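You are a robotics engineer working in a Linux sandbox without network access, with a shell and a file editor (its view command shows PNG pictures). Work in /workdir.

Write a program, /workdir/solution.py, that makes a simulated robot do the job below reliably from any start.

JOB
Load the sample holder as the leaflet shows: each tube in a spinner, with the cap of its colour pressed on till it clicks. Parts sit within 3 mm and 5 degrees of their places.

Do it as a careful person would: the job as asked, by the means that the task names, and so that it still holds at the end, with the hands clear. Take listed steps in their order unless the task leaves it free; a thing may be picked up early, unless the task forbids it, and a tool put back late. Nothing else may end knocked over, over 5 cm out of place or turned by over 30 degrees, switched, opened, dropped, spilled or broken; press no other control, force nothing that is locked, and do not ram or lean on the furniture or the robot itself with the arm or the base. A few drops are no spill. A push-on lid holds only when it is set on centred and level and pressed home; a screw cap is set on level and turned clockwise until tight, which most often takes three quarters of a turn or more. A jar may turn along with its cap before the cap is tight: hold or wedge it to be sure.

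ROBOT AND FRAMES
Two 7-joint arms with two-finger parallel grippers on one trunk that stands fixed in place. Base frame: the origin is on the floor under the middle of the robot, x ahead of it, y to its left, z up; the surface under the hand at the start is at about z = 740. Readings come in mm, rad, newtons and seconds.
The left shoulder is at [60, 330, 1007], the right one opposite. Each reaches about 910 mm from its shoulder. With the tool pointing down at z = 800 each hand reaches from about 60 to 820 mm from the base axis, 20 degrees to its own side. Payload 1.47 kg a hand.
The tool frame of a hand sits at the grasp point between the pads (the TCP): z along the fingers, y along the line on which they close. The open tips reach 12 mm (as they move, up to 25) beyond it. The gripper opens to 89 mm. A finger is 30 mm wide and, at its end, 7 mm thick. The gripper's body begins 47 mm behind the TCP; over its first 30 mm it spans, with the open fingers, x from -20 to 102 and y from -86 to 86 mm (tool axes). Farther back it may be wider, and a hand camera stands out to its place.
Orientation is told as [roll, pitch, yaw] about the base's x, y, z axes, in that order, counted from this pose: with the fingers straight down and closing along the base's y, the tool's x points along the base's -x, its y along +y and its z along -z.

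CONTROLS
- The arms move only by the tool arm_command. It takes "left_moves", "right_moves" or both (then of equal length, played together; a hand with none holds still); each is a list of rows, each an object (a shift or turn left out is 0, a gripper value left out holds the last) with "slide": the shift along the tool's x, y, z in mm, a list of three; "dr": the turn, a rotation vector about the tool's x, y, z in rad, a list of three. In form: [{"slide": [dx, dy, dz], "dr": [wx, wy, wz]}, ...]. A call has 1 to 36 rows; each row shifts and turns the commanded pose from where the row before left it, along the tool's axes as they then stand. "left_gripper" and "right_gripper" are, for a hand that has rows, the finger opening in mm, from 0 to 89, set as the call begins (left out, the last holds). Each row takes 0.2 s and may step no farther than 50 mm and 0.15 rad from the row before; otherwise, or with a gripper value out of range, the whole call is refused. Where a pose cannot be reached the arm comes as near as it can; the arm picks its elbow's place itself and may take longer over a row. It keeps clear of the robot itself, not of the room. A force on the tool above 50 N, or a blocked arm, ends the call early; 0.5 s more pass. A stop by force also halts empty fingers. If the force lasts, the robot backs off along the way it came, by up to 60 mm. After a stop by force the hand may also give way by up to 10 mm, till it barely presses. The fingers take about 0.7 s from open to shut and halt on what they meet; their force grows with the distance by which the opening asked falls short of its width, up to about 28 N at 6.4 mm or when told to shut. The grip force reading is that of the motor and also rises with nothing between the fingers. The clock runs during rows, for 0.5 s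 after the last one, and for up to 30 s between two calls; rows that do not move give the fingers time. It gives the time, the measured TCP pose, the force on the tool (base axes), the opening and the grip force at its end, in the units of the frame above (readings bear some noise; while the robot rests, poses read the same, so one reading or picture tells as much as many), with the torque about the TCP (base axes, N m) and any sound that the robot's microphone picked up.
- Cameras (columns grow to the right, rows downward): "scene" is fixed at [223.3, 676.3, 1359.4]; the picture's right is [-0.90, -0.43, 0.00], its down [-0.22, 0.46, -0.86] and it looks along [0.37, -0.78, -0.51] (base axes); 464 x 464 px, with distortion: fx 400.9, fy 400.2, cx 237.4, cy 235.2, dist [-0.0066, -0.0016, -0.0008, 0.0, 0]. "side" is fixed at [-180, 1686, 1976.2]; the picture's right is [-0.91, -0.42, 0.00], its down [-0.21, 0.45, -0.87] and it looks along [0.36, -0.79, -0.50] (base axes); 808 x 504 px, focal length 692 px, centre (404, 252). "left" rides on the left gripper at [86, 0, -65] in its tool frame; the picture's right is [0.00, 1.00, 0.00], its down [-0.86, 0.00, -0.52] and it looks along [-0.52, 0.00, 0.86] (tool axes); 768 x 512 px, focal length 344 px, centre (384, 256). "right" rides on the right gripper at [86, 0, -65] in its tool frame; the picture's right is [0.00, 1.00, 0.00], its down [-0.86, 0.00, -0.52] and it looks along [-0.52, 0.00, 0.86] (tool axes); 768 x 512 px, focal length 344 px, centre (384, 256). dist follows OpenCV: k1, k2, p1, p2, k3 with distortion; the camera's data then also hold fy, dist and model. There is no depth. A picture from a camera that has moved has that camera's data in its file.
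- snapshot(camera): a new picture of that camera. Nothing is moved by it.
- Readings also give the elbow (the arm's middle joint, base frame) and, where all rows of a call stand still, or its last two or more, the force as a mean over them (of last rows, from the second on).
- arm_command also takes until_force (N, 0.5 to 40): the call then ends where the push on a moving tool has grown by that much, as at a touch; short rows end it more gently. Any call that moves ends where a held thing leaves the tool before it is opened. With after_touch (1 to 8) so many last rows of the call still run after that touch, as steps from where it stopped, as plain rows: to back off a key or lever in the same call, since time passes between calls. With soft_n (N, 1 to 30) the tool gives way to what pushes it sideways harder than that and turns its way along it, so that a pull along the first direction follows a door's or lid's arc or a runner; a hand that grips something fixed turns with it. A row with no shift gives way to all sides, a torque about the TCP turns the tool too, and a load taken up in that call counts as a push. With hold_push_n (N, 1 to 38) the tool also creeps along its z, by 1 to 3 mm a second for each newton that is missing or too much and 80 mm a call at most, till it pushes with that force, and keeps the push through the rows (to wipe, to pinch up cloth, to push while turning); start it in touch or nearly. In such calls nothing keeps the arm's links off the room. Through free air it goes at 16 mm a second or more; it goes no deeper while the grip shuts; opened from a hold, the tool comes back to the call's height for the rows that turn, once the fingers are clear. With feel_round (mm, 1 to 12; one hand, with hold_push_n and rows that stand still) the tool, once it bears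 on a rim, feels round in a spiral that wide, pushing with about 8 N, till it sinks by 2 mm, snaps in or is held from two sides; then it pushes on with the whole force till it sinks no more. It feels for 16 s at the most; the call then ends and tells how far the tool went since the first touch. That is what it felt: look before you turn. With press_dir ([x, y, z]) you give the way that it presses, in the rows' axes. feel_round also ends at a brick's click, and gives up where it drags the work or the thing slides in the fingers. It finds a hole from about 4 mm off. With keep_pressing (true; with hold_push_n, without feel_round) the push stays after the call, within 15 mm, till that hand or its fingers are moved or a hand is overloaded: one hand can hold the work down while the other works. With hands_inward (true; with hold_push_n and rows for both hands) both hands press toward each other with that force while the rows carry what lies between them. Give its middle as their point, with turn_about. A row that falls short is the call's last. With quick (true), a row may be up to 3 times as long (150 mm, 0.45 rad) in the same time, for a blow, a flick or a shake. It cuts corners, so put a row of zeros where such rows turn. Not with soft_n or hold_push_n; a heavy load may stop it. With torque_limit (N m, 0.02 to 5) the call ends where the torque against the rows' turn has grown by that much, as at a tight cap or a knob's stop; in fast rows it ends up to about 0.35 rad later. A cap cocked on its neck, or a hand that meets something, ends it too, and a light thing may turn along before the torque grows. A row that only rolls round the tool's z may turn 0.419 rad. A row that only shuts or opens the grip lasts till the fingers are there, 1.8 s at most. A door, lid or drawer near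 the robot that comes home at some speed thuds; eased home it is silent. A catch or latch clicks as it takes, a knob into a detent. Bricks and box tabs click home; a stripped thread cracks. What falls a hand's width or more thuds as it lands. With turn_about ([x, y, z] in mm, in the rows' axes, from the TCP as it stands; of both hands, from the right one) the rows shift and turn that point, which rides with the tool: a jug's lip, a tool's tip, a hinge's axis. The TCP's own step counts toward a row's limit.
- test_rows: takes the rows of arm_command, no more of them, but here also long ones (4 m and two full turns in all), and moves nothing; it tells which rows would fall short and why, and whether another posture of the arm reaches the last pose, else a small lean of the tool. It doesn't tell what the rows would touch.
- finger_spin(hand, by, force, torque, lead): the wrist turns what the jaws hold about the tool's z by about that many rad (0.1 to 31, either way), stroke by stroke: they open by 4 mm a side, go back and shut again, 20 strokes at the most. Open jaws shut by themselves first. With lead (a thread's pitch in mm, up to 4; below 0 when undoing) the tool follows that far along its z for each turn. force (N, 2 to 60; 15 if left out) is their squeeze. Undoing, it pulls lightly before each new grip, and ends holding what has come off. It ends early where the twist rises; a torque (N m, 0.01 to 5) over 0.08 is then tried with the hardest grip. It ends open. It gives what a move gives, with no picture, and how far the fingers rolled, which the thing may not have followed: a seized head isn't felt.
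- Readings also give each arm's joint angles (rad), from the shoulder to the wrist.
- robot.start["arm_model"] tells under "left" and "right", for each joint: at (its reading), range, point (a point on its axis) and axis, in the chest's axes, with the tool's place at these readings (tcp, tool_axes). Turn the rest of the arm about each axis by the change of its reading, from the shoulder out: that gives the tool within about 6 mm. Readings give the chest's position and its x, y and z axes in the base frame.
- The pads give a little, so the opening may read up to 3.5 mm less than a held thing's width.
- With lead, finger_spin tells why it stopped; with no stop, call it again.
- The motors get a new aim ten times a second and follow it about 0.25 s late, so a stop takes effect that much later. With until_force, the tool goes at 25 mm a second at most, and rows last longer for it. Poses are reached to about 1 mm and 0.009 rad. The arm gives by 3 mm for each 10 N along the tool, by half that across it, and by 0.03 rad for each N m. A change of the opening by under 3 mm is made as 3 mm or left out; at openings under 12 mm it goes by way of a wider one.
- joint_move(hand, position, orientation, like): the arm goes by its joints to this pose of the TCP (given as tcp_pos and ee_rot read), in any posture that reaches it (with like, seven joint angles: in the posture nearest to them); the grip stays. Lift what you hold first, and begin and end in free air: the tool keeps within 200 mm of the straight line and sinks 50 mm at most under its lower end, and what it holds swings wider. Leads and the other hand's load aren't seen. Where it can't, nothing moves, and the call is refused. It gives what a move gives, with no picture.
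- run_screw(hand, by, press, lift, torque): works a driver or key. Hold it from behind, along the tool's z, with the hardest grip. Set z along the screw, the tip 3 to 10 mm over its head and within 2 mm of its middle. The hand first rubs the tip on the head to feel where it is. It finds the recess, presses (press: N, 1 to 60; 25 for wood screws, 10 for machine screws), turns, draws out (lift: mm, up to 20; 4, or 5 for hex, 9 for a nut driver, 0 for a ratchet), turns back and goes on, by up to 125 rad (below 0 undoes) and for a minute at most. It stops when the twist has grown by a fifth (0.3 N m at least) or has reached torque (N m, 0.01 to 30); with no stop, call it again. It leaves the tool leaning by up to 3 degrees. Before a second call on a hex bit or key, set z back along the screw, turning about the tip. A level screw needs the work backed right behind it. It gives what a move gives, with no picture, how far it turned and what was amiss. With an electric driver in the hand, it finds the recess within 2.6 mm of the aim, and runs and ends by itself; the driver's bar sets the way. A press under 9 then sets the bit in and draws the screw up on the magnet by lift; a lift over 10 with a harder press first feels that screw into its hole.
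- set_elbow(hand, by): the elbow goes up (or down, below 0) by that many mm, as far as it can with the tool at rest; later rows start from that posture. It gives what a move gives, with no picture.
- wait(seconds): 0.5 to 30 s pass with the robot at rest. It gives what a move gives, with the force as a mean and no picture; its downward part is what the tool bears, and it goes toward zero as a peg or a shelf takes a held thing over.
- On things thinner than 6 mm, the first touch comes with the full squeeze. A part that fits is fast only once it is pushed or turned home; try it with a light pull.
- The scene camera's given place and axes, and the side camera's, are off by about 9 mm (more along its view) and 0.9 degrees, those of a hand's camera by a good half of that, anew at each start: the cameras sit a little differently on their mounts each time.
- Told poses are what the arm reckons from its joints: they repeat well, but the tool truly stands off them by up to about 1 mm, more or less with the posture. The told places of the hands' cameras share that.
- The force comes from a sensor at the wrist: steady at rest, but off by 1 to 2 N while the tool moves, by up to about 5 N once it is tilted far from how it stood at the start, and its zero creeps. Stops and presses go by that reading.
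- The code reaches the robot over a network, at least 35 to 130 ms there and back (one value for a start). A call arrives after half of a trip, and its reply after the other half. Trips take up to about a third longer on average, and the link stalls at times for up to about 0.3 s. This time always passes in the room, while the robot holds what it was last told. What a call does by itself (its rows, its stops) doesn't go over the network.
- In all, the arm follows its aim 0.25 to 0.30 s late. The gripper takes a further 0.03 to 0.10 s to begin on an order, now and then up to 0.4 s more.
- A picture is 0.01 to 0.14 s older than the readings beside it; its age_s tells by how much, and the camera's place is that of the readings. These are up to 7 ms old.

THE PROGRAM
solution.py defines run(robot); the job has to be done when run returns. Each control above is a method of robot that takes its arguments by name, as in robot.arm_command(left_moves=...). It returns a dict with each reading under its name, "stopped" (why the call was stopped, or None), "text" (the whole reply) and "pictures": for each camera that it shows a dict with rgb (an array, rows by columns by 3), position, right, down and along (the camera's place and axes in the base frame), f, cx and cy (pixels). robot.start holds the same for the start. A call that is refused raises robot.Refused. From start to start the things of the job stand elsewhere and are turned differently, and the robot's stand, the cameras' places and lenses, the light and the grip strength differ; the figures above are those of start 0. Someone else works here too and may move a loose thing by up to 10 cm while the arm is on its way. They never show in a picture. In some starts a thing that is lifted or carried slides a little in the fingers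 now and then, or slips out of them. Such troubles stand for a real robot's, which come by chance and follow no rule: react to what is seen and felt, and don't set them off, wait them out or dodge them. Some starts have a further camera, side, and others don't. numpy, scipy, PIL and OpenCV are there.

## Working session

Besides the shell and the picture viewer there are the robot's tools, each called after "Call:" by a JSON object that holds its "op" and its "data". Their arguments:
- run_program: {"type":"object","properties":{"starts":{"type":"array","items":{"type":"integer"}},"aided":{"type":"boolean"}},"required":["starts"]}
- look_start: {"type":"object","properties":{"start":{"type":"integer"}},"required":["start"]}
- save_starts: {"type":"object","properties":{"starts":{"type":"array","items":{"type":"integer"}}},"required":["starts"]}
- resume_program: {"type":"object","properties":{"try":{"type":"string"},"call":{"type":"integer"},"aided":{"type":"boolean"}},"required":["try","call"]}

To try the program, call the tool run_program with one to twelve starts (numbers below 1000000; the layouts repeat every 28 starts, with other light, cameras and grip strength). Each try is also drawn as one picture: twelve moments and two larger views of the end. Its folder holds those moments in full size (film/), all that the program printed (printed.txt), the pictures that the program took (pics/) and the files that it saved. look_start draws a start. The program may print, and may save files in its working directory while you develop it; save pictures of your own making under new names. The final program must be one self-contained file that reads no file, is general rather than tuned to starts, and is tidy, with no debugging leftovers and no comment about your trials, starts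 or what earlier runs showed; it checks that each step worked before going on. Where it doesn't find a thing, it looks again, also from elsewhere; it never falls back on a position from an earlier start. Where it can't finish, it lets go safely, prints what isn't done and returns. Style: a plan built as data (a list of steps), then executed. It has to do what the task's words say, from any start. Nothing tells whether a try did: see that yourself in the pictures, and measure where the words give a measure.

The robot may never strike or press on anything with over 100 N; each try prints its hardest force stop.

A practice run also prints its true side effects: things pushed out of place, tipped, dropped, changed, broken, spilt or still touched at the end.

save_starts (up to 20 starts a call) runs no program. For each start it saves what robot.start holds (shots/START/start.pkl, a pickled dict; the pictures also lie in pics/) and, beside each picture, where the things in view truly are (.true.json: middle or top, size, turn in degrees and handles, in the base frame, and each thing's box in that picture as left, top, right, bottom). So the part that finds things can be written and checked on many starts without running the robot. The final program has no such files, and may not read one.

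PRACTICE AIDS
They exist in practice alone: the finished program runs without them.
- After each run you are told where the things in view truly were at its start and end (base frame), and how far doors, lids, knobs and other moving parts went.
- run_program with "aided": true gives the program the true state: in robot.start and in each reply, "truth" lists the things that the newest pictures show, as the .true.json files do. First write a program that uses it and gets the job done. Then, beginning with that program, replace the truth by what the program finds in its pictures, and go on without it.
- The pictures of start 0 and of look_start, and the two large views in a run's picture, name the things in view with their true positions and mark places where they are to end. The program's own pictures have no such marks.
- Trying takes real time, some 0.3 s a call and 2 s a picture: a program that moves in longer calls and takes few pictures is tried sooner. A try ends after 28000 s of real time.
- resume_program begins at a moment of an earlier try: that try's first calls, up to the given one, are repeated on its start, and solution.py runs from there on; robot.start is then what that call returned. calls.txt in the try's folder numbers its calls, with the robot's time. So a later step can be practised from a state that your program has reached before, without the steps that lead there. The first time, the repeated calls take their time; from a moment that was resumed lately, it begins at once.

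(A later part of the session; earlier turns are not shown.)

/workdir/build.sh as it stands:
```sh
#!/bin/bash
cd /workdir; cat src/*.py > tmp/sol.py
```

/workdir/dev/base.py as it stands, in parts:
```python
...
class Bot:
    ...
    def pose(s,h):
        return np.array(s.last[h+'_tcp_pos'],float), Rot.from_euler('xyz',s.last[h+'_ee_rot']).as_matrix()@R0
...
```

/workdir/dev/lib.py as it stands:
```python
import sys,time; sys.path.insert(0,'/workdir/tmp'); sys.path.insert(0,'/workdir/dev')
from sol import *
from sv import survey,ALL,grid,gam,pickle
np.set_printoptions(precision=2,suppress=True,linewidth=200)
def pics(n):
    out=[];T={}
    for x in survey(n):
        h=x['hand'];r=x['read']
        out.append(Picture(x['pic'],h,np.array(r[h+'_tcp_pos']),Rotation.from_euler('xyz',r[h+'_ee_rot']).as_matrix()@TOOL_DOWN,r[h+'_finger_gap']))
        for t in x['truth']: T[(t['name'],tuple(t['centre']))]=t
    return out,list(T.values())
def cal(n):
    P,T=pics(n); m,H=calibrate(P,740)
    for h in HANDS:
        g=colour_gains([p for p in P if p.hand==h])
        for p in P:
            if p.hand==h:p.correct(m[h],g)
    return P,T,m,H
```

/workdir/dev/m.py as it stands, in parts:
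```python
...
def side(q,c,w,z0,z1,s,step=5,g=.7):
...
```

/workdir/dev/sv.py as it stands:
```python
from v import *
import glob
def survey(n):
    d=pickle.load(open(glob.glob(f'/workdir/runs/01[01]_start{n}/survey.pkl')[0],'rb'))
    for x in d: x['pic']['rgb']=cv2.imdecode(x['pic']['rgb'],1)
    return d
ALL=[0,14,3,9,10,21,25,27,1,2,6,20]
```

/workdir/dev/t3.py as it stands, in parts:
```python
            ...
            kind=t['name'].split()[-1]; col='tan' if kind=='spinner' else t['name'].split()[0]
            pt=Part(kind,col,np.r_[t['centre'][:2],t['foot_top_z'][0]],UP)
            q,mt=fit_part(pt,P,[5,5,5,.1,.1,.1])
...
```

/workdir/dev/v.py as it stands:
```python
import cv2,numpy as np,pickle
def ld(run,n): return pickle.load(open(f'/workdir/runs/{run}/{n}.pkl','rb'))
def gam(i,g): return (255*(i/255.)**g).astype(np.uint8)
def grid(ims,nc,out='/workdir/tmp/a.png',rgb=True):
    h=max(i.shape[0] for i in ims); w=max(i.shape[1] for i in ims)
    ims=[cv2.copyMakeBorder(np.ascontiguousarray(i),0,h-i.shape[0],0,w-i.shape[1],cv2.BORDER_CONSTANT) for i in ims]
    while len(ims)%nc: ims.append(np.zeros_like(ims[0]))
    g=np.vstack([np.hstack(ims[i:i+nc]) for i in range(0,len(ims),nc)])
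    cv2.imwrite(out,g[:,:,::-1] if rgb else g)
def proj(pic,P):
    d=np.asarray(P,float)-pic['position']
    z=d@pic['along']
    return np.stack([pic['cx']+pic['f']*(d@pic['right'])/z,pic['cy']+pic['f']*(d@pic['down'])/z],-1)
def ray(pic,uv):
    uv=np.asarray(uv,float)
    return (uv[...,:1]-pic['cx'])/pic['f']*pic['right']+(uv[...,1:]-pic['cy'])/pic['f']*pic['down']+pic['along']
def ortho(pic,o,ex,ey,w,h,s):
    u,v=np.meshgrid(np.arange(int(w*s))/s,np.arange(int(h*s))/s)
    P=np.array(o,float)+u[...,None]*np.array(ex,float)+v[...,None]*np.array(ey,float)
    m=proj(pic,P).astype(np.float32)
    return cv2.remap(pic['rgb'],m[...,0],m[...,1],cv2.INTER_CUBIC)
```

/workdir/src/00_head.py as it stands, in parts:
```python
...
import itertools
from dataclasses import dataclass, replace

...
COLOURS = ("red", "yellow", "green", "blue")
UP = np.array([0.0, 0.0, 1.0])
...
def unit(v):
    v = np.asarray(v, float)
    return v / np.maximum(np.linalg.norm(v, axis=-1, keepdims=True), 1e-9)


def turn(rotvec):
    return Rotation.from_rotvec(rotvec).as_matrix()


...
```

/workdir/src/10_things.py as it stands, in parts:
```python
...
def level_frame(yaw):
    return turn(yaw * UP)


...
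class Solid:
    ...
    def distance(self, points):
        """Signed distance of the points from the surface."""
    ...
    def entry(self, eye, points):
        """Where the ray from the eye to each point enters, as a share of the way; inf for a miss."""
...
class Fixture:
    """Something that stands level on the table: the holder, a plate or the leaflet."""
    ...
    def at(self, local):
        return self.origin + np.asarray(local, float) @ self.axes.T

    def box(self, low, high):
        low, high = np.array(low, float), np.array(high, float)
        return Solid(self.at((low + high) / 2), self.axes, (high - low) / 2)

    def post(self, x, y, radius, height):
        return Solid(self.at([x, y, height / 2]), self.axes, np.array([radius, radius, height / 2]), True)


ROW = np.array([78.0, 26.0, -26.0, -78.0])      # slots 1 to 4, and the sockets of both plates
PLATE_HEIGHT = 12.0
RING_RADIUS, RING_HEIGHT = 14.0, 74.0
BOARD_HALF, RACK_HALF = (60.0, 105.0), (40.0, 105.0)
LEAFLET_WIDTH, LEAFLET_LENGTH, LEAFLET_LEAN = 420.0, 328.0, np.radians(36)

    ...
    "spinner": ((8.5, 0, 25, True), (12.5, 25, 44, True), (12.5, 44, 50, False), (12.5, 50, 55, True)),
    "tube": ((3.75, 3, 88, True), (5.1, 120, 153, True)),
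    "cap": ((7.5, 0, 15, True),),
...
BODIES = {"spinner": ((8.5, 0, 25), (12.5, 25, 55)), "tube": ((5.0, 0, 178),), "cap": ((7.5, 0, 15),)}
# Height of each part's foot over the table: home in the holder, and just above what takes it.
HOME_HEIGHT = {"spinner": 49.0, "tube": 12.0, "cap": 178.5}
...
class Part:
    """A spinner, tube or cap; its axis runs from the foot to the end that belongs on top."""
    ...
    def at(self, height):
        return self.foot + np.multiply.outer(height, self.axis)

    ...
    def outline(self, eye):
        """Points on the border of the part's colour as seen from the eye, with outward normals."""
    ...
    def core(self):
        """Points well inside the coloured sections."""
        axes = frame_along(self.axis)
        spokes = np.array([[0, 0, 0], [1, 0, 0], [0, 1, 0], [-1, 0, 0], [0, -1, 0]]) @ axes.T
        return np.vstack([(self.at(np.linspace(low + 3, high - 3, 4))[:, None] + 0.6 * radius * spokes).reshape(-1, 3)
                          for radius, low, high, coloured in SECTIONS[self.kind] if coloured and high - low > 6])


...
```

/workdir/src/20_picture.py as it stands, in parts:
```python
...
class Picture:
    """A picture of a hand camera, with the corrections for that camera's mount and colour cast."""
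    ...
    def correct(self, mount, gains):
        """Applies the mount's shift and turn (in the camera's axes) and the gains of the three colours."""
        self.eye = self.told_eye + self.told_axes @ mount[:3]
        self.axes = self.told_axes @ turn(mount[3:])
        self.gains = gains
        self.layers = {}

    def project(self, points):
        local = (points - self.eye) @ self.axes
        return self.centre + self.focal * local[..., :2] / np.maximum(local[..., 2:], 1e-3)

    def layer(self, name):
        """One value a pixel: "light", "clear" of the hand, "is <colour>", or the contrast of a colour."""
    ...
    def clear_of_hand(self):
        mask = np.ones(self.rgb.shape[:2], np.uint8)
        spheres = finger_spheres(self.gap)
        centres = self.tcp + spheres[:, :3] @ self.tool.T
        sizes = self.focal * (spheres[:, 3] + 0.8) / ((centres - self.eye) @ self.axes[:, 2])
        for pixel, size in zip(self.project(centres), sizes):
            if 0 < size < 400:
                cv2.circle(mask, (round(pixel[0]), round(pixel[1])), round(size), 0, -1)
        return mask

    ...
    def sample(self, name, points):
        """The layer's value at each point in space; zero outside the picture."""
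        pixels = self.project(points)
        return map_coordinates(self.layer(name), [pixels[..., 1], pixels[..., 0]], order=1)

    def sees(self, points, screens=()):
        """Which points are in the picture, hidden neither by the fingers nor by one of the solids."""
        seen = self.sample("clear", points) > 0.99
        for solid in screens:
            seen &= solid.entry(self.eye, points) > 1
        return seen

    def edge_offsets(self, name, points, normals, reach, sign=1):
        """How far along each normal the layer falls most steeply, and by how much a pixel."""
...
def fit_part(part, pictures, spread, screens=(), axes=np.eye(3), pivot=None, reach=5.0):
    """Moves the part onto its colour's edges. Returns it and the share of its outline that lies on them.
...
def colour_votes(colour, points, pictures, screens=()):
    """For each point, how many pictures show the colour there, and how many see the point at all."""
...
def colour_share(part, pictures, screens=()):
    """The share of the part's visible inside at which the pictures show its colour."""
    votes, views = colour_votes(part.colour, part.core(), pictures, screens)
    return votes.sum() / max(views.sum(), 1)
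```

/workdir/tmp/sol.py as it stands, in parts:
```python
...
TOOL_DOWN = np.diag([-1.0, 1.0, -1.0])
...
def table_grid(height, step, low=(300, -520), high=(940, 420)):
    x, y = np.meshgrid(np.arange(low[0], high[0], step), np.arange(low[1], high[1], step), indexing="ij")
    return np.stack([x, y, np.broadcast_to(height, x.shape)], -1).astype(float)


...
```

View /workdir/tmp/a.png

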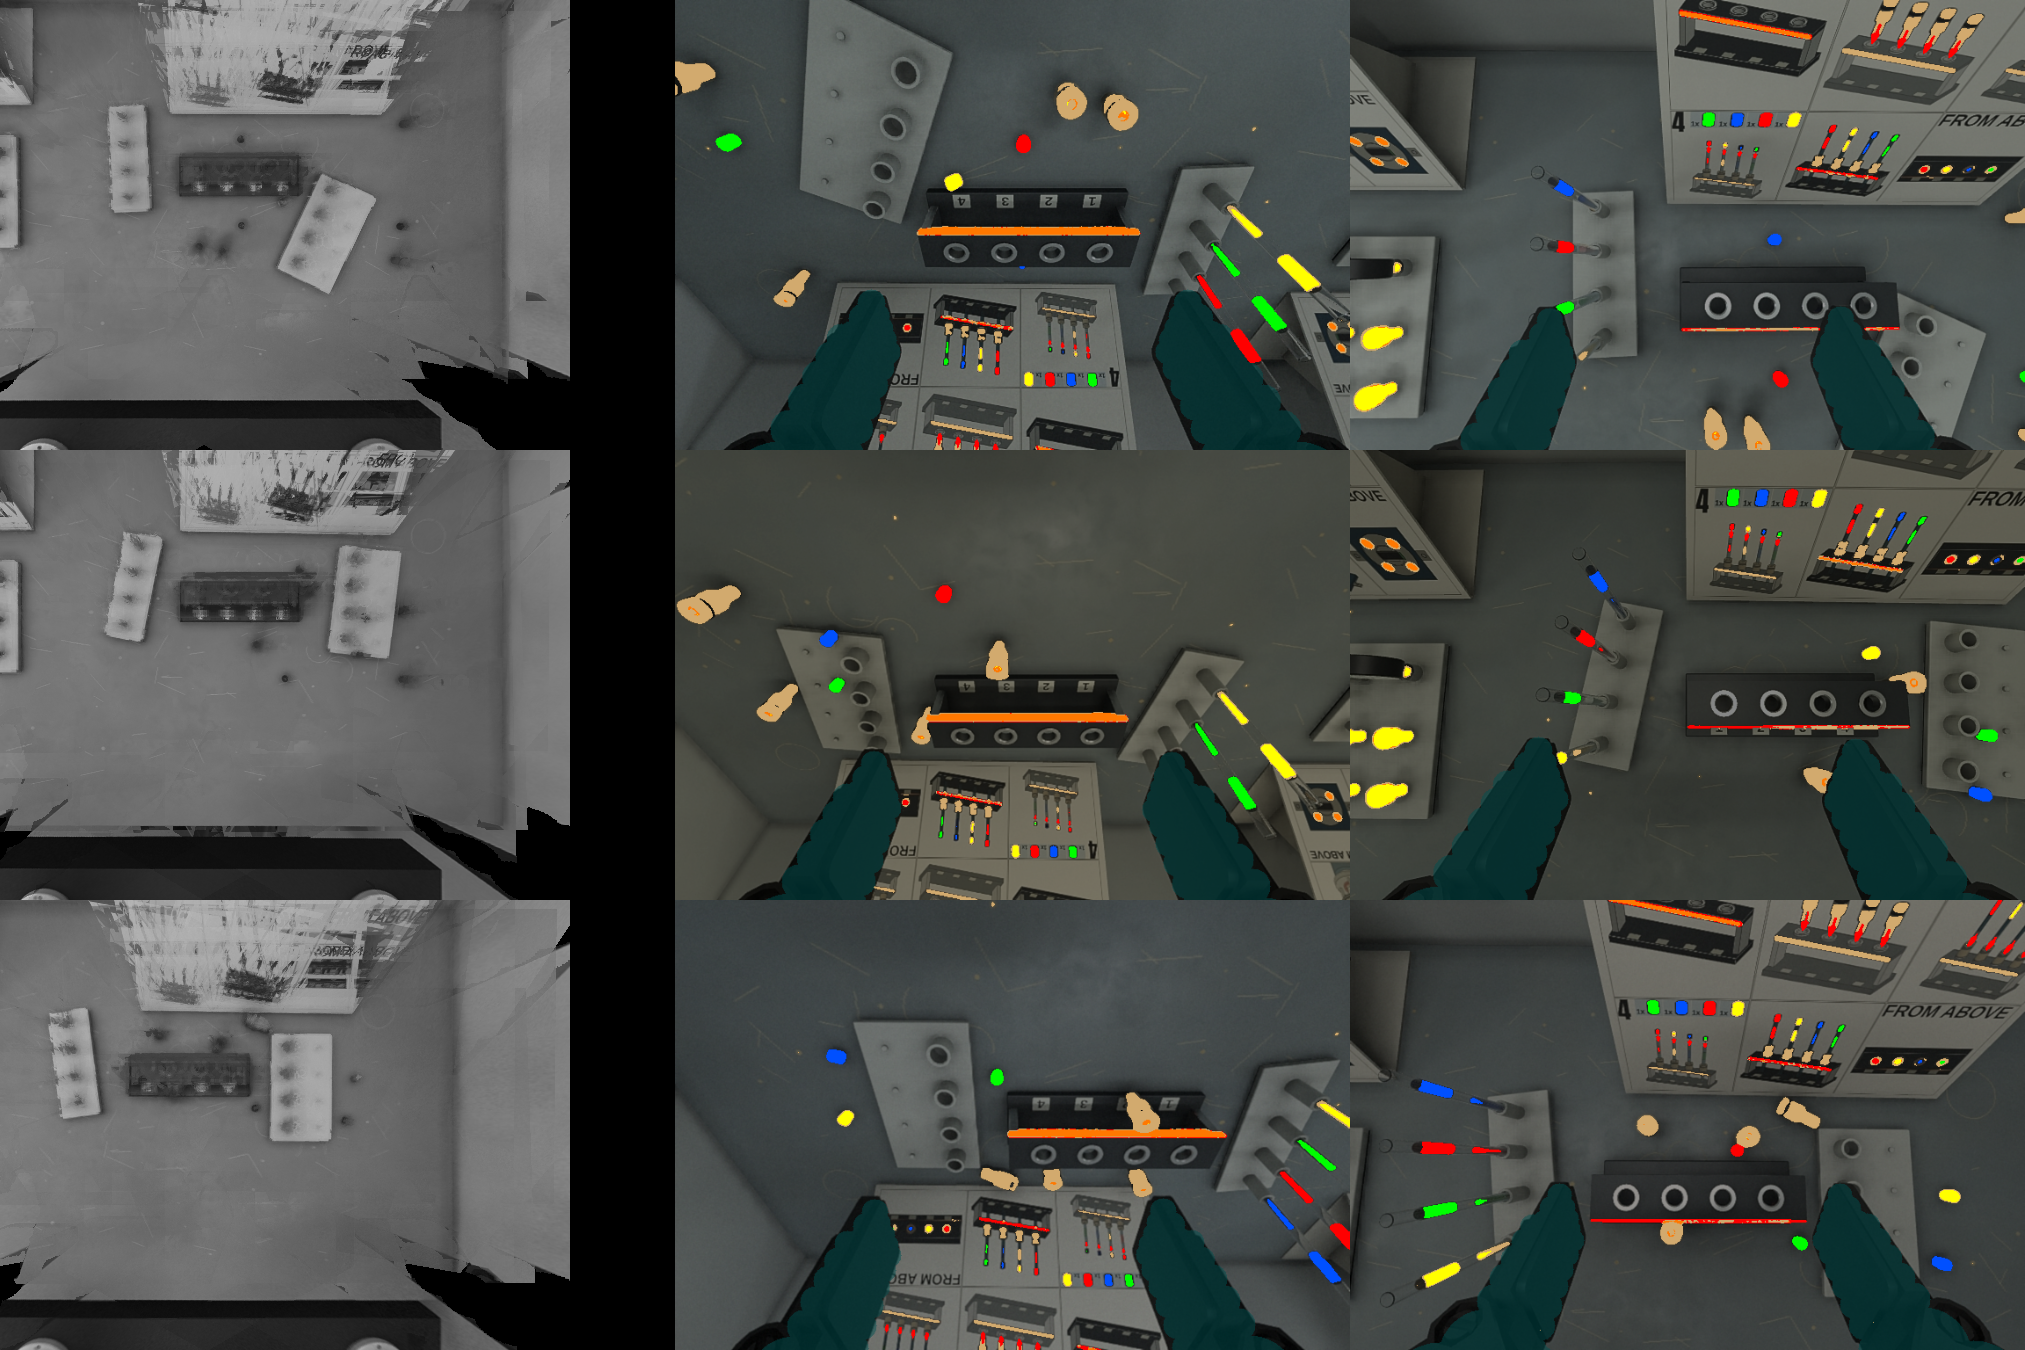

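```bash
cd /workdir; python3 - <<'E'
s=open('src/20_picture.py').read()
s=s.replace('''        sizes = self.focal * (spheres[:, 3] + 0.8) / ((centres - self.eye) @ self.axes[:, 2])''','''        margins = np.where(np.abs(spheres[:, 1]) > self.gap / 2 + 5, 3.0, 0.8)
        sizes = self.focal * (spheres[:, 3] + margins) / ((centres - self.eye) @ self.axes[:, 2])''')
open('src/20_picture.py','w').write(s)
E
cat > src/24_find.py <<'E'
def light_map(pictures, grid):
    """Brightness of a plane as most pictures show it; the table is about one."""
    layers = np.ma.array([picture.sample("light", grid) / np.median(picture.layer("light")) for picture in pictures],
                         mask=[~picture.sees(grid) for picture in pictures])
    return np.ma.median(layers, axis=0).filled(1.0)


def match_outline(pictures, table, height, pattern, yaws):
    """The place and turn at which a pattern of bright (+1) and dark (-1) zones fits best, or None."""
    grid = table_grid(table + height, 2)
    bright = np.clip((light_map(pictures, grid) - 1.05) / 0.3, 0, 1).astype(np.float32)
    offsets = 2.0 * np.moveaxis(np.mgrid[-118:119, -118:119], 0, -1)

    def best_place(yaw):
        zones = pattern(*np.moveaxis(offsets @ level_frame(yaw)[:2, :2], -1, 0))
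        score = cv2.filter2D(bright, -1, zones / zones[zones > 0].sum(), borderType=cv2.BORDER_REPLICATE)
        return score.max(), yaw, tuple(grid.reshape(-1, 3)[score.argmax()])

    _, rough, _ = max(map(best_place, np.radians(yaws)))
    score, yaw, place = max(map(best_place, rough + np.radians(np.arange(-2, 2.1, 0.5))))
    return Fixture(np.array(place) - height * UP, level_frame(yaw)) if score > 0.45 else None


def find_plate(pictures, table, half):
    """A white plate; its y runs along the sockets, and those of the board lie on its +x side."""
    def border(x, y):
        outside = np.maximum(np.abs(x) - half[0], np.abs(y) - half[1])
        return np.clip(-outside / 2, -1, 1) * (np.abs(outside) < 7)

    plate = match_outline(pictures, table, PLATE_HEIGHT, border, np.arange(0, 180, 4))
    if plate is not None:
        spots = plate.at([[(x, y, PLATE_HEIGHT) for y in ROW] for x in (-SOCKET_OFFSET, SOCKET_OFFSET)])
        if np.diff(light_map(pictures, spots).mean(1))[0] > 0:
            plate.axes = plate.axes @ level_frame(np.pi)
    return plate


def find_leaflet(pictures, table):
    """The leaflet, by the middle of its foot; its x points away from the reader."""
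    def foot(x, y):
        beyond = np.abs(y) - LEAFLET_WIDTH / 2
        ends = (x > 0) & (x < 8) & (beyond > 0) & (beyond < 20)
        return np.clip(x / 2, -1, 1) * (np.abs(x) < 8) * (beyond < 0) - ends

    return match_outline(pictures, table, 1.0, foot, np.arange(-45, 46, 3))


def read_leaflet(pictures, leaflet):
    """The colours for slots 1 to 4: the row of dots on the dark holder that is drawn from above."""
    across, up = np.meshgrid(np.arange(LEAFLET_WIDTH / 2, -LEAFLET_WIDTH / 2, -1), np.arange(LEAFLET_LENGTH))
    sheet = leaflet.at(np.stack([up * np.sin(LEAFLET_LEAN), across, up * np.cos(LEAFLET_LEAN)], -1))
    rim = (abs(np.hypot(*np.mgrid[-14:15, -14:15]) - 11) < 2).astype(float)
    readings = []
    for picture in pictures:
        dark = picture.sees(sheet) & (picture.sample("light", sheet) < 0.8 * np.median(picture.layer("light")))
        framed = cv2.filter2D(dark.astype(float), -1, rim / rim.sum()) > 0.8
        dots = [cv2.GaussianBlur(picture.sample("is " + colour, sheet), (0, 0), 2) * framed for colour in COLOURS]
        rows, columns = np.transpose([np.unravel_index(dot.argmax(), dot.shape) for dot in dots])
        gaps = np.diff(np.sort(columns))
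        if min(dot.max() for dot in dots) > 0.2 and np.ptp(rows) < 8 and np.ptp(gaps) < 6 and gaps.min() > 12:
            readings.append(tuple(COLOURS[i] for i in np.argsort(columns)))
    return max(readings, key=readings.count, default=None)


def find_wall(pictures, table):
    """The y of the shadowed seam in which a wall meets the table on the right, or None."""
    grid = table_grid(table, 2, (380, -760), (760, -400))
    profile = gaussian_filter1d(np.median(light_map(pictures, grid), axis=0), 1.5)
    depth = np.minimum(profile[:-30], profile[30:]) - profile[15:-15]
    return grid[0, 15 + depth.argmax(), 1] if depth.max() > 0.04 else None


def opening_shade(cap, pictures, screens):
    """How dark the middle of the foot end and of the top end look; nan for an end that is not seen."""
    shades = []
    for end, outward in ((cap.foot, -cap.axis), (cap.at(cap.length), cap.axis)):
        ratios, weights = [], []
        for picture in pictures:
            facing = unit(picture.eye - end) @ outward
            if facing > 0.4 and picture.sees((end + 0.5 * outward)[None], screens)[0]:
                inside = picture.sample(cap.colour, end[None])[0]
                rim = picture.sample(cap.colour, picture_border(cap, picture))
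                ratios.append(inside / max(np.percentile(rim, 75), 1))
                weights.append(facing ** 2 / np.linalg.norm(picture.eye - end) ** 2)
        shades.append(np.average(ratios, weights=weights) if ratios else np.nan)
    return shades


def picture_border(part, picture):
    points, normals = part.outline(picture.eye)
    return points - 1.8 * normals


def resting_poses(kind, colour, seed, floor, standing):
    """The ways in which a part may rest on the floor's height with its colour at the seed."""
    base = np.append(seed[:2], floor)
    upright = Part(kind, colour, base, UP)
    if standing:
        return [upright]
    count = {"spinner": 24, "tube": 120, "cap": 12}[kind]
    axes = [level_frame(angle)[:, 0] for angle in np.linspace(0, 2 * np.pi, count, endpoint=False)]
    poses = [Part(kind, colour, base + upright.radius * UP - MARK_HEIGHT[kind] * axis, axis) for axis in axes]
    if kind == "cap":
        return poses[:count // 2]
    return poses + [Part(kind, colour, upright.at(upright.length), -UP)] * (kind == "spinner")


def settle(part, pictures, screens, reach=5.0):
    """Fits a part that rests on something level, so that its height and lean are nearly known."""
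    lying = abs(part.axis[2]) < 0.7
    lean = 0.6 if part.kind == "tube" and not lying else 1.0
    return fit_part(part, pictures, [6, 6, 0.25, lean, lean, 20 if lying else 1], screens, reach=reach)


def find_parts(kind, colour, pictures, floors, screens):
    """All parts of this kind and colour that rest on one of the floors (grids of points), best first."""
    found = []
    for floor, standing in itertools.product(floors, (True, False)):
        grid = floor + (MARK_HEIGHT[kind] if standing else BODIES[kind][-1][0]) * UP
        likely = colour_votes(colour, grid, pictures)[0] > 1.5
        votes, views = colour_votes(colour, grid[likely], pictures, screens)
        hull = np.zeros(likely.shape)
        hull[likely] = (votes > 1.5) & (votes > 0.6 * views)
        hull = cv2.GaussianBlur(hull, (0, 0), 3.5 if kind == "spinner" else 2.5)
        peaks = (hull == cv2.dilate(hull, np.ones((7, 7)))) & (hull > 0.3)
        for seed in floor[peaks][np.argsort(-hull[peaks])[:10]]:
            poses = resting_poses(kind, colour, seed, seed[2], standing)
            votes, views = colour_votes(colour, np.array([pose.core() for pose in poses]), pictures, screens)
            shares = votes.sum(1) / np.maximum(views.sum(1), 1)
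            for index in np.argsort(-shares)[:6 if kind == "cap" else 3]:
                if shares[index] > 0.45:
                    part, match = settle(poses[index], pictures, screens)
                    found.append((match * colour_share(part, pictures, screens), part))
    parts = []
    for score, part in sorted(found, key=lambda entry: -entry[0]):
        if score > 0.2 and all(solid.distance(part.core()).min() > 0 for other in parts for solid in other.solids()):
            part.score = score
            part.rivals = sorted([(round(s, 2), round(p.tilt)) for s, p in found if np.linalg.norm(p.middle - part.middle) < 25])[::-1]
            parts.append(part)
    return parts


E
python3 - <<'E'
s=open('/workdir/src/10_things.py').read()
s=s.replace("BOARD_HALF, RACK_HALF = (60.0, 105.0), (40.0, 105.0)","BOARD_HALF, RACK_HALF = (60.0, 105.0), (40.0, 105.0)\nSOCKET_OFFSET = 32.0")
s=s.replace("# Height of each part's foot over","MARK_HEIGHT = {\"spinner\": 35.0, \"tube\": 134.0, \"cap\": 7.5}     # the middle of its boldest colour\n# Height of each part's foot over")
s=s.replace("((3.75, 3, 88, True), (5.1, 120, 153, True))","((3.75, 3, 88, True), (5.1, 117, 151, True))")
open('/workdir/src/10_things.py','w').write(s)
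E
cat > src/26_scene.py <<'E'
@dataclass
class Scene:
    """What is known of the work place."""

    table: float
    holder: Fixture
    leaflet: Fixture = None
    board: Fixture = None
    rack: Fixture = None
    wall: float = None
    order: tuple = None
    loose: list = field(default_factory=list)
    loaded: dict = field(default_factory=dict)      # (kind, slot) -> part

    def platforms(self):
        """The low plates on which a part may stand."""
        plates = ((self.holder, (40, 120)), (self.board, BOARD_HALF), (self.rack, RACK_HALF))
        return [plate.box([-x, -y, 0], [x, y, PLATE_HEIGHT]) for plate, (x, y) in plates if plate]

    def fixtures(self):
        holder = self.holder
        solids = self.platforms() + [holder.box([-25, -115, 65], [23, 115, RING_HEIGHT - 1])]
        solids += [holder.box([-20, y - 5, 0], [20, y + 5, 66]) for y in (-110, 110)]
        if self.board:
            solids += [self.board.post(SOCKET_OFFSET, y, 12.5, 34) for y in ROW]
            solids += [self.board.post(-SOCKET_OFFSET - 1, y, 3, 17) for y in ROW]
        if self.rack:
            solids += [self.rack.post(0, y, 8.5, 52) for y in ROW]
        if self.leaflet:
            sheet = Fixture(self.leaflet.origin, self.leaflet.axes @ turn([0, LEAFLET_LEAN, 0]))
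            solids.append(sheet.box([0, -LEAFLET_WIDTH / 2, 0], [150, LEAFLET_WIDTH / 2, LEAFLET_LENGTH]))
        return solids

    def solids(self, without=(), loose=True):
        """The fixtures and the parts."""
        parts = list(self.loaded.values()) + loose * self.loose
        return self.fixtures() + [solid for part in parts if part not in without for solid in part.solids()]

    def floors(self):
        """Grids of the points on which a loose part may rest: the table with its plates, and the holder's top."""
        low = table_grid(self.table, 2, (230, -560), (930, 400))
        for plate in self.platforms():
            low[..., 2][plate.distance(low + UP) < 0] = self.table + PLATE_HEIGHT
        return low, self.holder.at(table_grid(RING_HEIGHT - 1, 2, (-30, -120), (30, 120)))

    def home(self, kind, slot):
        """The part as it should sit in the end."""
        colour = "tan" if kind == "spinner" else self.order[slot]
        return Part(kind, colour, self.holder.at([0, ROW[slot], HOME_HEIGHT[kind]]), UP)


E
sed -i 's/import dataclass, replace/import dataclass, field, replace/' src/00_head.py; ./build.sh; cd dev; cat > t5.py <<'E'
from lib import *
from multiprocessing import Pool
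def one(n):
    o=[]
    P,T,m,H=cal(n); t=time.time(); H.origin[2]=740
    S=Scene(740,H,find_leaflet(P,740),find_plate(P,740,BOARD_HALF),find_plate(P,740,RACK_HALF),find_wall(P,740))
    S.order=read_leaflet(P,S.leaflet)
    yaw=lambda f: np.degrees(np.arctan2(f.axes[1,0],f.axes[0,0]))
    s=f'{n} wall {S.wall} leaf {S.leaflet.origin[:2]} {yaw(S.leaflet):.1f} {"".join(c[0] for c in S.order or [])}'
    for nm,f in (('spinner board',S.board),('tube holder',S.rack)):
        tt=[x for x in T if x['name']==nm][0]; s+=f' | {f.origin[:2]-tt["centre"][:2]} {(yaw(f)-tt["yaw"])%360:.1f}'
    o.append(s+' %.1fs'%(time.time()-t)); t=time.time(); fl=S.floors(); sc=S.solids()
    good=[]
    for kind,cols in (('tube',COLOURS),('spinner',['tan']),('cap',COLOURS)):
        for c in cols:
            F=find_parts(kind,c,P,fl,sc); nm={'spinner':'spinner','tube':c+' sample tube','cap':c+' cap'}[kind]
            if len(F)!=(4 if kind=='spinner' else 1): o.append(f'   COUNT {nm} {[(f.middle,f.score) for f in F]}')
            for f in F:
                tt=min([x for x in T if x['name']==nm],key=lambda x:np.linalg.norm(f.middle-x['centre']))
                e=f.middle-tt['centre']; sh=np.array(opening_shade(f,P,sc)) if kind=='cap' else ''
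                S.loose.append(f)
                if tt['tilt']!=0 or f.tilt>5 or abs(e).max()>2.2 or f.score<.33: o.append(f'   {nm} {tt["centre"]} e{e} tilt {tt["tilt"]} {f.tilt:.0f} ax {f.axis[:2]} s{f.score:.2f} {[(float(a),b) for a,b in f.rivals[1:3]]} {sh}')
                elif kind=='cap': good.append(f'{sh[1]:.2f}/{f.rivals[0][0]-f.rivals[1][0]:.2f}')
            sc=S.solids()
    pickle.dump(S,open(f'/workdir/tmp/scene{n}.pkl','wb'))
    o.append(f'   upright caps {good} %.1fs'%(time.time()-t))
    return '\n'.join(o)
with Pool(2) as p:
    for r in p.imap(one,[int(a) for a in sys.argv[1:]] or ALL): print(r)
E
OMP_NUM_THREADS=1 python3 t5.py
```

```text
0 wall -488.0 leaf [790. -42.] 0.0 rybg | [1. 0.] 180.0 | [0. 1.] 180.0 3.5s
   green cap [740.0, -175.0, 747.0] e[ 1.4  -0.3   0.64] tilt 180 1 ax [-0.02  0.01] s0.69 [(0.41, 91), (0.39, 91)] [ nan 0.58]
   upright caps ['1.15/0.26', '1.12/0.27', '1.17/0.27'] 15.1s
14 wall -582.0 leaf [ 776. -168.] -0.5 rybg | [-1.  2.] 180.0 | [1. 0.] 0.5 3.5s
   yellow sample tube [545.0, 116.0, 841.0] e[ 0.1  -0.69  0.32] tilt 0 0 ax [ 0.01 -0.  ] s0.31 [] 
   COUNT green sample tube [(array([ 607.3 , -259.95,  745.02]), np.float64(0.39202510965798043)), (array([596.06, 126.52, 841.26]), np.float64(0.29546017238150846))]
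   green sample tube [596.0, 126.0, 841.0] e[  11.3  -385.95  -95.98] tilt 0 90 ax [-0.35  0.94] s0.39 [(0.39, 90), (0.37, 90)] 
   green sample tube [596.0, 126.0, 841.0] e[0.06 0.52 0.26] tilt 0 0 ax [ 0.01 -0.  ] s0.30 [] 
   spinner [549.0, -50.0, 752.0] e[ 0.46 -0.11 -0.76] tilt 90 90 ax [-1.    0.03] s0.71 [(0.7, 90), (0.7, 90)] 
   spinner [558.0, -152.0, 752.0] e[-0.3  -0.59 -0.66] tilt 90 90 ax [-0.99 -0.14] s0.69 [(0.69, 90), (0.69, 90)] 
   spinner [454.0, -173.0, 753.0] e[-0.27 -0.47 -1.29] tilt 90 90 ax [-0.98 -0.22] s0.68 [(0.68, 90), (0.68, 90)] 
   COUNT green cap []
   upright caps ['1.18/0.26', '1.23/0.23', '1.17/0.23'] 13.7s
3 wall -484.0 leaf [788. -48.] 0.0 rybg | [-1.  3.] 0.5 | [-2.  0.] 360.0 3.8s
   yellow sample tube [568.0, 261.0, 841.0] e[-0.04  1.13  0.21] tilt 0 0 ax [0. 0.] s0.31 [] 
   COUNT green sample tube [(array([ 709.26, -236.57,  745.19]), np.float64(0.40861777770257507)), (array([619.86, 262.86, 841.15]), np.float64(0.3286429739927771))]
   green sample tube [620.0, 262.0, 841.0] e[  89.26 -498.57  -95.81] tilt 0 87 ax [0.99 0.11] s0.41 [(0.4, 88), (0.4, 87)] 
   green sample tube [620.0, 262.0, 841.0] e[-0.14  0.86  0.15] tilt 0 0 ax [0.01 0.  ] s0.33 [] 
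   COUNT green cap []
   upright caps ['1.16/0.00', '1.08/0.28', '1.18/0.28'] 15.5s
9 wall -584.0 leaf [ 770. -134.] 0.0 rybg | [0. 1.] 180.0 | [-1.  1.] 359.5 3.9s
   yellow cap [592.0, -145.0, 747.0] e[1.22 0.85 0.46] tilt 89 89 ax [-0.43  0.9 ] s0.69 [(0.68, 89), (0.68, 89)] [ nan 0.51]
   upright caps ['1.10/0.30', '1.19/0.19', '1.12/0.33'] 14.8s
10 wall -486.0 leaf [790. -48.] 0.0 rybg | [1. 0.] 180.0 | [ 0. -2.] 360.0 3.7s
   spinner [725.0, 63.0, 753.0] e[ 0.43 -0.6  -0.61] tilt 90 90 ax [ 1.   -0.09] s0.72 [(0.72, 90), (0.72, 90)] 
   upright caps ['1.12/0.36', '1.12/0.34', '1.14/0.35', '1.11/0.36'] 13.5s
21 wall -584.0 leaf [ 786. -154.] 1.5 rybg | [1. 2.] 360.0 | [0. 1.] 0.0 3.5s
   COUNT red sample tube [(array([616.87, 140.34, 841.01]), np.float64(0.37957155278834015)), (array([ 633.52, -269.63,  745.04]), np.float64(0.2880077989610727))]
   red sample tube [617.0, 140.0, 841.0] e[  16.52 -409.63  -95.96] tilt 0 90 ax [-0.2   0.98] s0.29 [] 
   COUNT yellow sample tube [(array([515.95, 115.08, 841.09]), np.float64(0.36101974209830084)), (array([676.12, -82.99, 745.23]), np.float64(0.20267096527806133))]
   yellow sample tube [516.0, 115.0, 841.0] e[ 160.12 -197.99  -95.77] tilt 0 86 ax [ 0.37 -0.93] s0.20 [(0.18, 86), (0.17, 86)] 
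   red cap [622.0, -216.0, 747.0] e[1.23 0.7  0.53] tilt 180 1 ax [-0.01 -0.01] s0.70 [(0.39, 90), (0.38, 90)] [ nan 0.54]
   COUNT yellow cap []
   upright caps ['1.20/0.26', '1.30/0.12'] 13.7s
25 wall -486.0 leaf [790. -48.] 0.0 rybg | [1. 0.] 180.0 | [-2. -1.] 359.5 3.4s
   COUNT red sample tube [(array([ 613.63, -214.91,  745.16]), np.float64(0.3833656427163919)), (array([725.84, 290.88, 840.85]), np.float64(0.3391376667570346))]
   red sample tube [726.0, 291.0, 841.0] e[-112.37 -505.91  -95.84] tilt 0 88 ax [ 0.9  -0.44] s0.38 [(0.38, 88), (0.38, 88)] 
   yellow sample tube [637.0, 237.0, 841.0] e[-0.35  0.41  0.13] tilt 0 0 ax [0.01 0.  ] s0.31 [] 
   COUNT red cap []
   upright caps ['1.27/0.25', '1.26/0.19', '1.21/0.27'] 13.0s
27 wall -486.0 leaf [776. -72.] -0.5 rybg | [0. 1.] 179.0 | [ 2. -1.] 180.5 3.4s
   red sample tube [694.0, 268.0, 841.0] e[ 1.58  0.6  -0.18] tilt 0 0 ax [0.01 0.  ] s0.32 [] 
   yellow sample tube [591.0, 255.0, 841.0] e[1.26 0.48 0.02] tilt 0 1 ax [0.01 0.  ] s0.27 [] 
   green sample tube [643.0, 261.0, 841.0] e[0.95 1.08 0.02] tilt 0 1 ax [0.01 0.  ] s0.29 [] 
   blue sample tube [746.0, 275.0, 841.0] e[ 1.17  0.36 -0.15] tilt 0 0 ax [0.01 0.  ] s0.32 [] 
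   spinner [746.0, -94.0, 753.0] e[ 0.88 -0.75 -1.96] tilt 90 92 ax [0.47 0.88] s0.58 [(0.58, 92), (0.58, 92)] 
   blue cap [557.0, -270.0, 747.0] e[-0.33 -1.   -0.21] tilt 89 91 ax [0.22 0.97] s0.56 [(0.56, 91), (0.54, 91)] [ nan 0.59]
   upright caps ['1.21/0.17', '1.28/0.22', '1.29/0.20'] 14.1s
1 wall -532.0 leaf [826. -78.] -1.5 rybg | [-2.  3.] 180.0 | [-2.  1.] 360.0 3.5s
   yellow sample tube [556.0, 236.0, 841.0] e[-0.83  0.36  0.23] tilt 0 0 ax [0.   0.01] s0.27 [] 
   green sample tube [605.0, 221.0, 841.0] e[-0.3   0.09  0.23] tilt 0 0 ax [0. 0.] s0.32 [] 
   upright caps ['1.17/0.25', '1.26/0.19', '1.31/0.16', '1.19/0.00'] 14.3s
2 wall -486.0 leaf [770. -32.] 0.5 rybg | [-1.  0.] 180.0 | [-2.  0.] 0.0 3.3s
   COUNT yellow sample tube []
   green sample tube [590.0, 272.0, 841.0] e[-0.55 -0.15  0.33] tilt 0 0 ax [0. 0.] s0.27 [(0.27, 0)] 
   upright caps ['1.17/0.28', '1.22/0.27', '1.29/0.20', '1.07/0.28'] 14.2s
6 wall -484.0 leaf [788. -48.] 0.0 rybg | [-1.  0.] 180.0 | [-1.  0.] 179.5 3.5s
   red sample tube [594.0, 246.0, 841.0] e[-0.25  0.04  0.02] tilt 0 0 ax [-0.  0.] s0.28 [] 
   COUNT yellow sample tube [(array([494.48, 214.23, 841.07]), np.float64(0.27121556383176987)), (array([666.28, -33.32, 745.22]), np.float64(0.2325973181463493))]
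   yellow sample tube [495.0, 214.0, 841.0] e[-0.52  0.23  0.07] tilt 0 0 ax [ 0. -0.] s0.27 [] 
   yellow sample tube [495.0, 214.0, 841.0] e[ 171.28 -247.32  -95.78] tilt 0 87 ax [ 0.55 -0.83] s0.23 [(0.21, 87), (0.18, 87)] 
   green sample tube [544.0, 230.0, 841.0] e[-0.01 -0.03  0.01] tilt 0 0 ax [0. 0.] s0.28 [] 
   blue sample tube [643.0, 262.0, 841.0] e[ 0.15 -0.17 -0.08] tilt 0 0 ax [0. 0.] s0.30 [] 
   COUNT yellow cap []
   upright caps ['1.26/0.16', '1.19/0.17', '1.15/0.25'] 13.1s
20 wall -586.0 leaf [ 834. -154.] 0.0 rybg | [-3.  2.] 179.5 | [-1. -1.] 359.5 3.4s
   upright caps ['1.17/0.24', '1.24/0.14', '1.36/0.15', '1.23/0.20'] 13.2s
```

```bash
cd /workdir/dev; cat >> lib.py <<'E'
def overlay(p,parts,S=5,pad=12,centre=None,size=None,screens=()):
    pts=np.vstack([q.outline(p.eye)[0] for q in parts]); uv=p.project(pts)
    lo=np.maximum(uv.min(0)-pad,0).astype(int); hi=np.minimum(uv.max(0)+pad,[767,511]).astype(int)
    im=cv2.resize(gam(p.rgb[lo[1]:hi[1],lo[0]:hi[0]].astype(np.uint8),.7),None,fx=S,fy=S,interpolation=cv2.INTER_CUBIC)
    for u,s in zip((uv-lo+.5)*S-.5,p.sees(pts,screens)): cv2.circle(im,(round(u[0]),round(u[1])),1,(255,0,255) if s else (0,255,255),-1)
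    return im
E
cat > t6.py <<'E'
from lib import *
from v import ld
P,T,m,H=cal(0)
def one(run,n,h):
    d=ld(run,n); r=d['read']
    p=Picture(d['pic'],h,np.array(r[h+'_tcp_pos']),Rotation.from_euler('xyz',r[h+'_ee_rot']).as_matrix()@TOOL_DOWN,r[h+'_finger_gap'])
    p.correct(m[h],[q for q in P if q.hand==h][0].gains); return p
ims=[]
p=one('009_start0','k3l','left')
parts=[Part('spinner','tan',np.array([645,-38,789.]),UP),Part('tube','yellow',np.array([645,-38,752.]),UP),Part('cap','yellow',np.array([645,-38,918.5]),UP)]
F=[fit_part(q,[p],[3,3,3,.1,.1,.1]) for q in parts]
for q,mt in F: print(q.foot,mt)
ims.append(overlay(p,[q for q,_ in F],4)[::-1,::-1])
for n,h in (('t0','left'),('t1','left'),('t2','left'),('t2r','right')):
    p=one('007_start0',n,h); print(n,p.tcp,p.gap)
    ims.append(cv2.resize(gam(p.rgb[:,284:484].astype(np.uint8),.7),None,fx=1.8,fy=1.8)[::-1,::-1])
p=one('004_start0','a6','left')
q,mt=fit_part(Part('tube','yellow',np.array([632,261,752.]),UP),[p],[3,3,3,.1,.1,.1]); print(q.foot,mt); ims.append(overlay(p,[q],3)[::-1,::-1])
grid(ims,6)
E
python3 t6.py
```

```text
[646.93 -37.55 788.11] 0.7092649456216686
[647.25 -38.35 750.08] 0.4690763066469582
[648.31 -40.48 918.09] 0.8969299408791007
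t0 [627.9 262.6 923.3] 29.7
t1 [627.9 262.7 923.3] 9.6
t2 [ 641.3  -36.9 1019.8] 9.6
t2r [604.8 -77.3 927.2] 39.6
[633.08 261.58 747.13] 0.503159311456158
```

View /workdir/tmp/a.png

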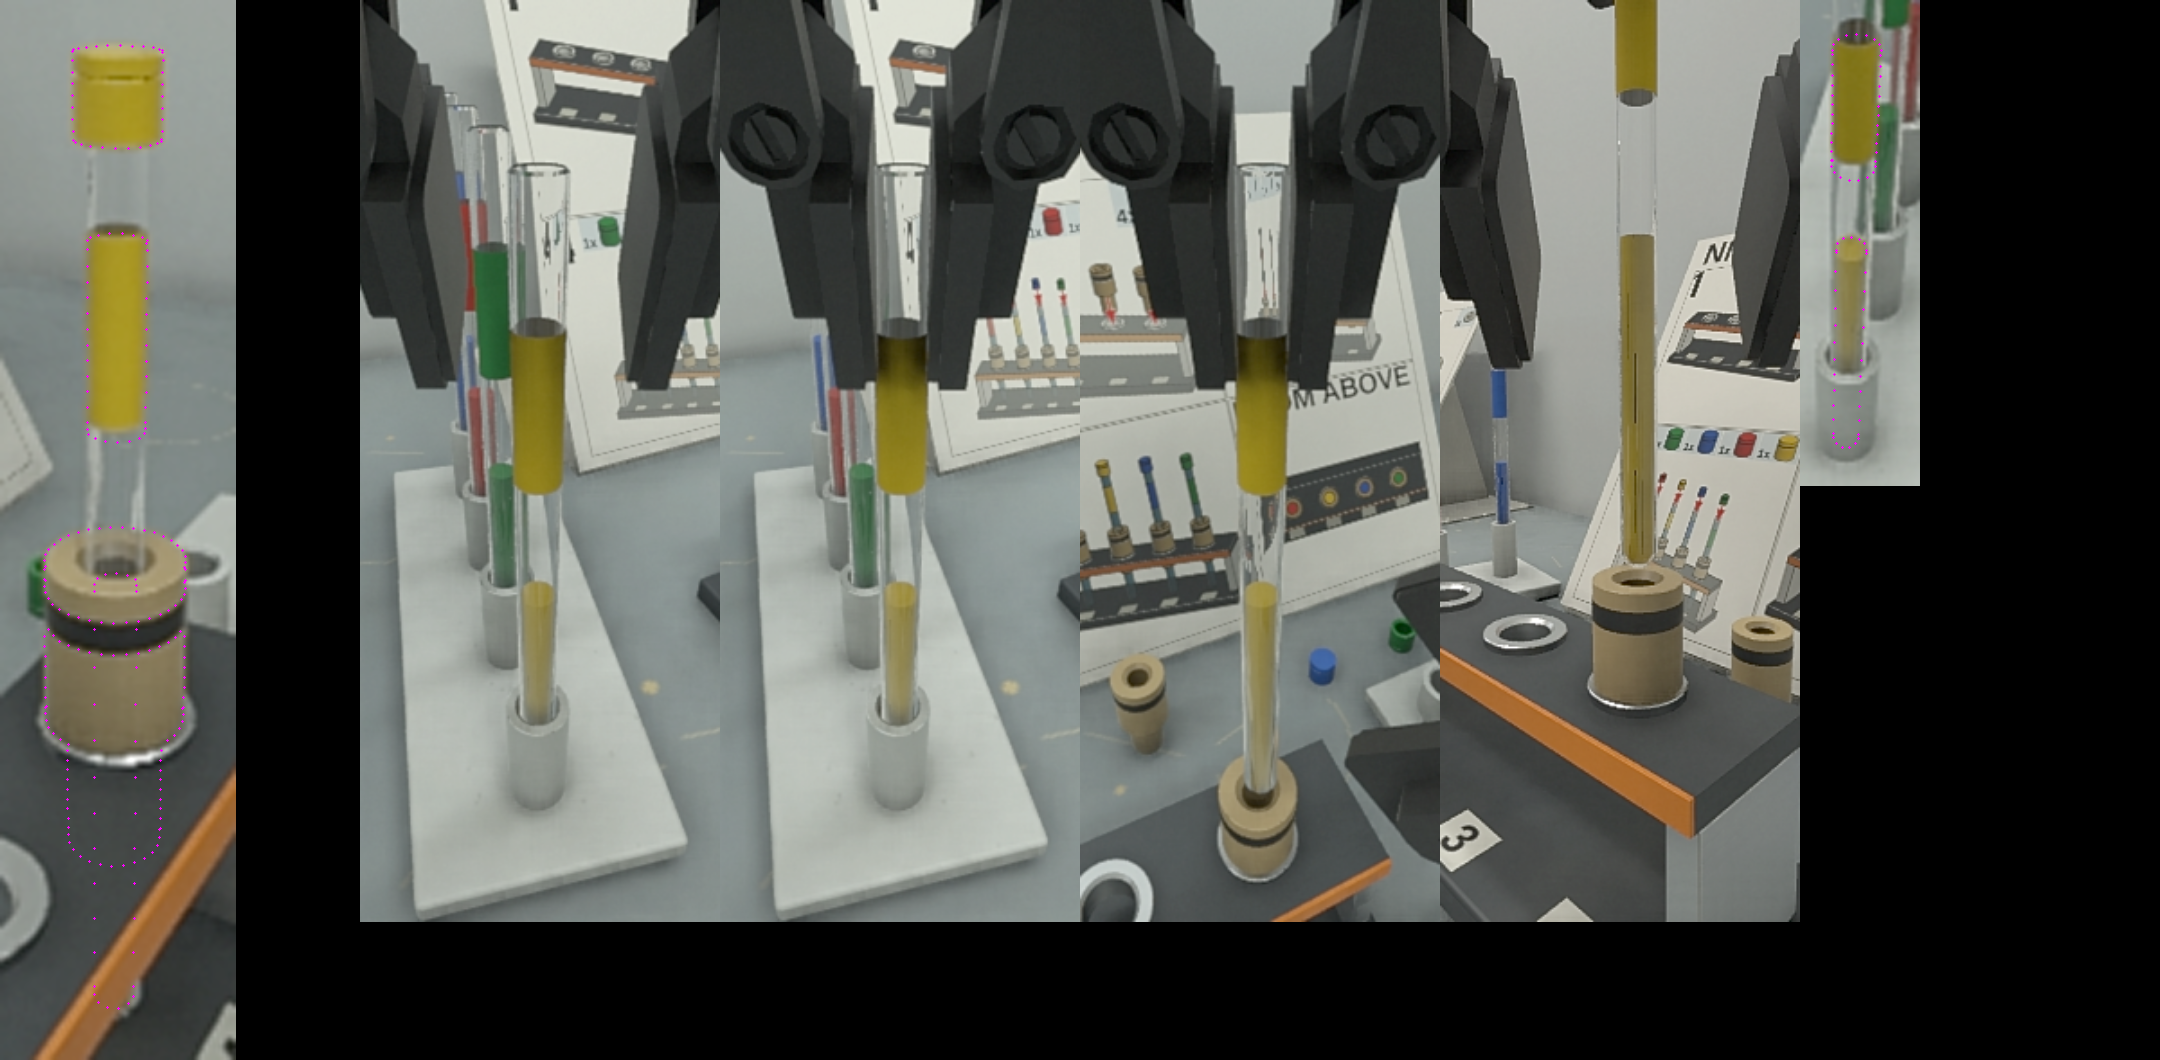

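```bash
cd /workdir; python3 - <<'E'
s=open('/workdir/src/10_things.py').read()
s=s.replace('''"tube": ((3.75, 3, 88, True), (5.1, 117, 151, True)),''','''"tube": ((3.75, 2, 85, True), (5.1, 119.9, 120, False), (5.1, 120, 152, True), (5.1, 152, 152.1, False)),''').replace('"tube": 134.0','"tube": 136.0')
open('/workdir/src/10_things.py','w').write(s)
E
./build.sh; cd dev; cat > t7.py <<'E'
from lib import *
import collections
D=collections.defaultdict(list)
for n in ALL[:8]:
    P,T,m,H=cal(n); S=pickle.load(open(f'/workdir/tmp/scene{n}.pkl','rb')); sc=S.fixtures()
    for t in T:
        if t['tilt']==0 and ('spinner'==t['name'] or 'cap' in t['name'] or 'sample tube' in t['name']):
            kind=t['name'].split()[-1]; col='tan' if kind=='spinner' else t['name'].split()[0]
            q=Part(kind,col,np.r_[t['centre'][:2],t['foot_top_z'][0]],UP)
            q,_=fit_part(q,P,[3,3,.01,.01,.01,.01],sc)
            for p in P:
                if np.linalg.norm(p.eye-q.middle)>420: continue
                pts,nr=q.outline(p.eye); s=p.sees(pts-1.5*nr,sc)
                if s.sum()<5: continue
                pts,nr=pts[s],nr[s]; o,sl=p.edge_offsets(col,pts,nr,3)
                h=(pts-q.foot)@q.axis; r=np.linalg.norm((pts-q.foot)[:,:2],axis=1)
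                for a,b,c,d,e in zip(h,r,o,sl,nr):
                    if d<2: continue
                    if abs(e[2])<.02: D[kind,'side',round(b,1)].append(c)
                    elif abs(e[2])>.5: D[kind,round(a),round(b,1)].append(c/e[2])
for k in sorted(D,key=str):
    if len(D[k])>30: print(k,len(D[k]),np.percentile(D[k],[25,50,75]))
E
python3 t7.py
```

```text
('cap', 'side', np.float64(7.5)) 1771 [-0.68 -0.35 -0.06]
('cap', 0, np.float64(7.5)) 33 [-0.27 -0.03  1.59]
('cap', 15, np.float64(7.5)) 85 [-2.08 -1.65 -0.94]
('spinner', 'side', np.float64(12.5)) 3001 [-1.11 -0.18  0.15]
('spinner', 'side', np.float64(8.5)) 738 [-0.65 -0.27  0.11]
('spinner', 0, np.float64(8.5)) 87 [1.72 2.41 3.03]
('spinner', 44, np.float64(12.5)) 184 [-1.25 -0.62 -0.22]
('spinner', 50, np.float64(12.5)) 201 [-0.6  -0.01  0.45]
('spinner', 55, np.float64(12.5)) 389 [-1.36 -0.79 -0.29]
('tube', 'side', np.float64(3.7)) 1116 [-1.11 -0.6  -0.1 ]
('tube', 'side', np.float64(3.8)) 1110 [-0.95 -0.49 -0.15]
('tube', 'side', np.float64(5.1)) 3990 [-0.51 -0.2   0.08]
('tube', 120, np.float64(5.1)) 466 [-2.36 -1.91 -1.43]
('tube', 152, np.float64(5.1)) 514 [-0.86 -0.45 -0.01]
('tube', 85, np.float64(3.7)) 113 [-1.54 -1.05 -0.64]
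('tube', 85, np.float64(3.8)) 200 [-1.8  -1.31 -0.88]
```

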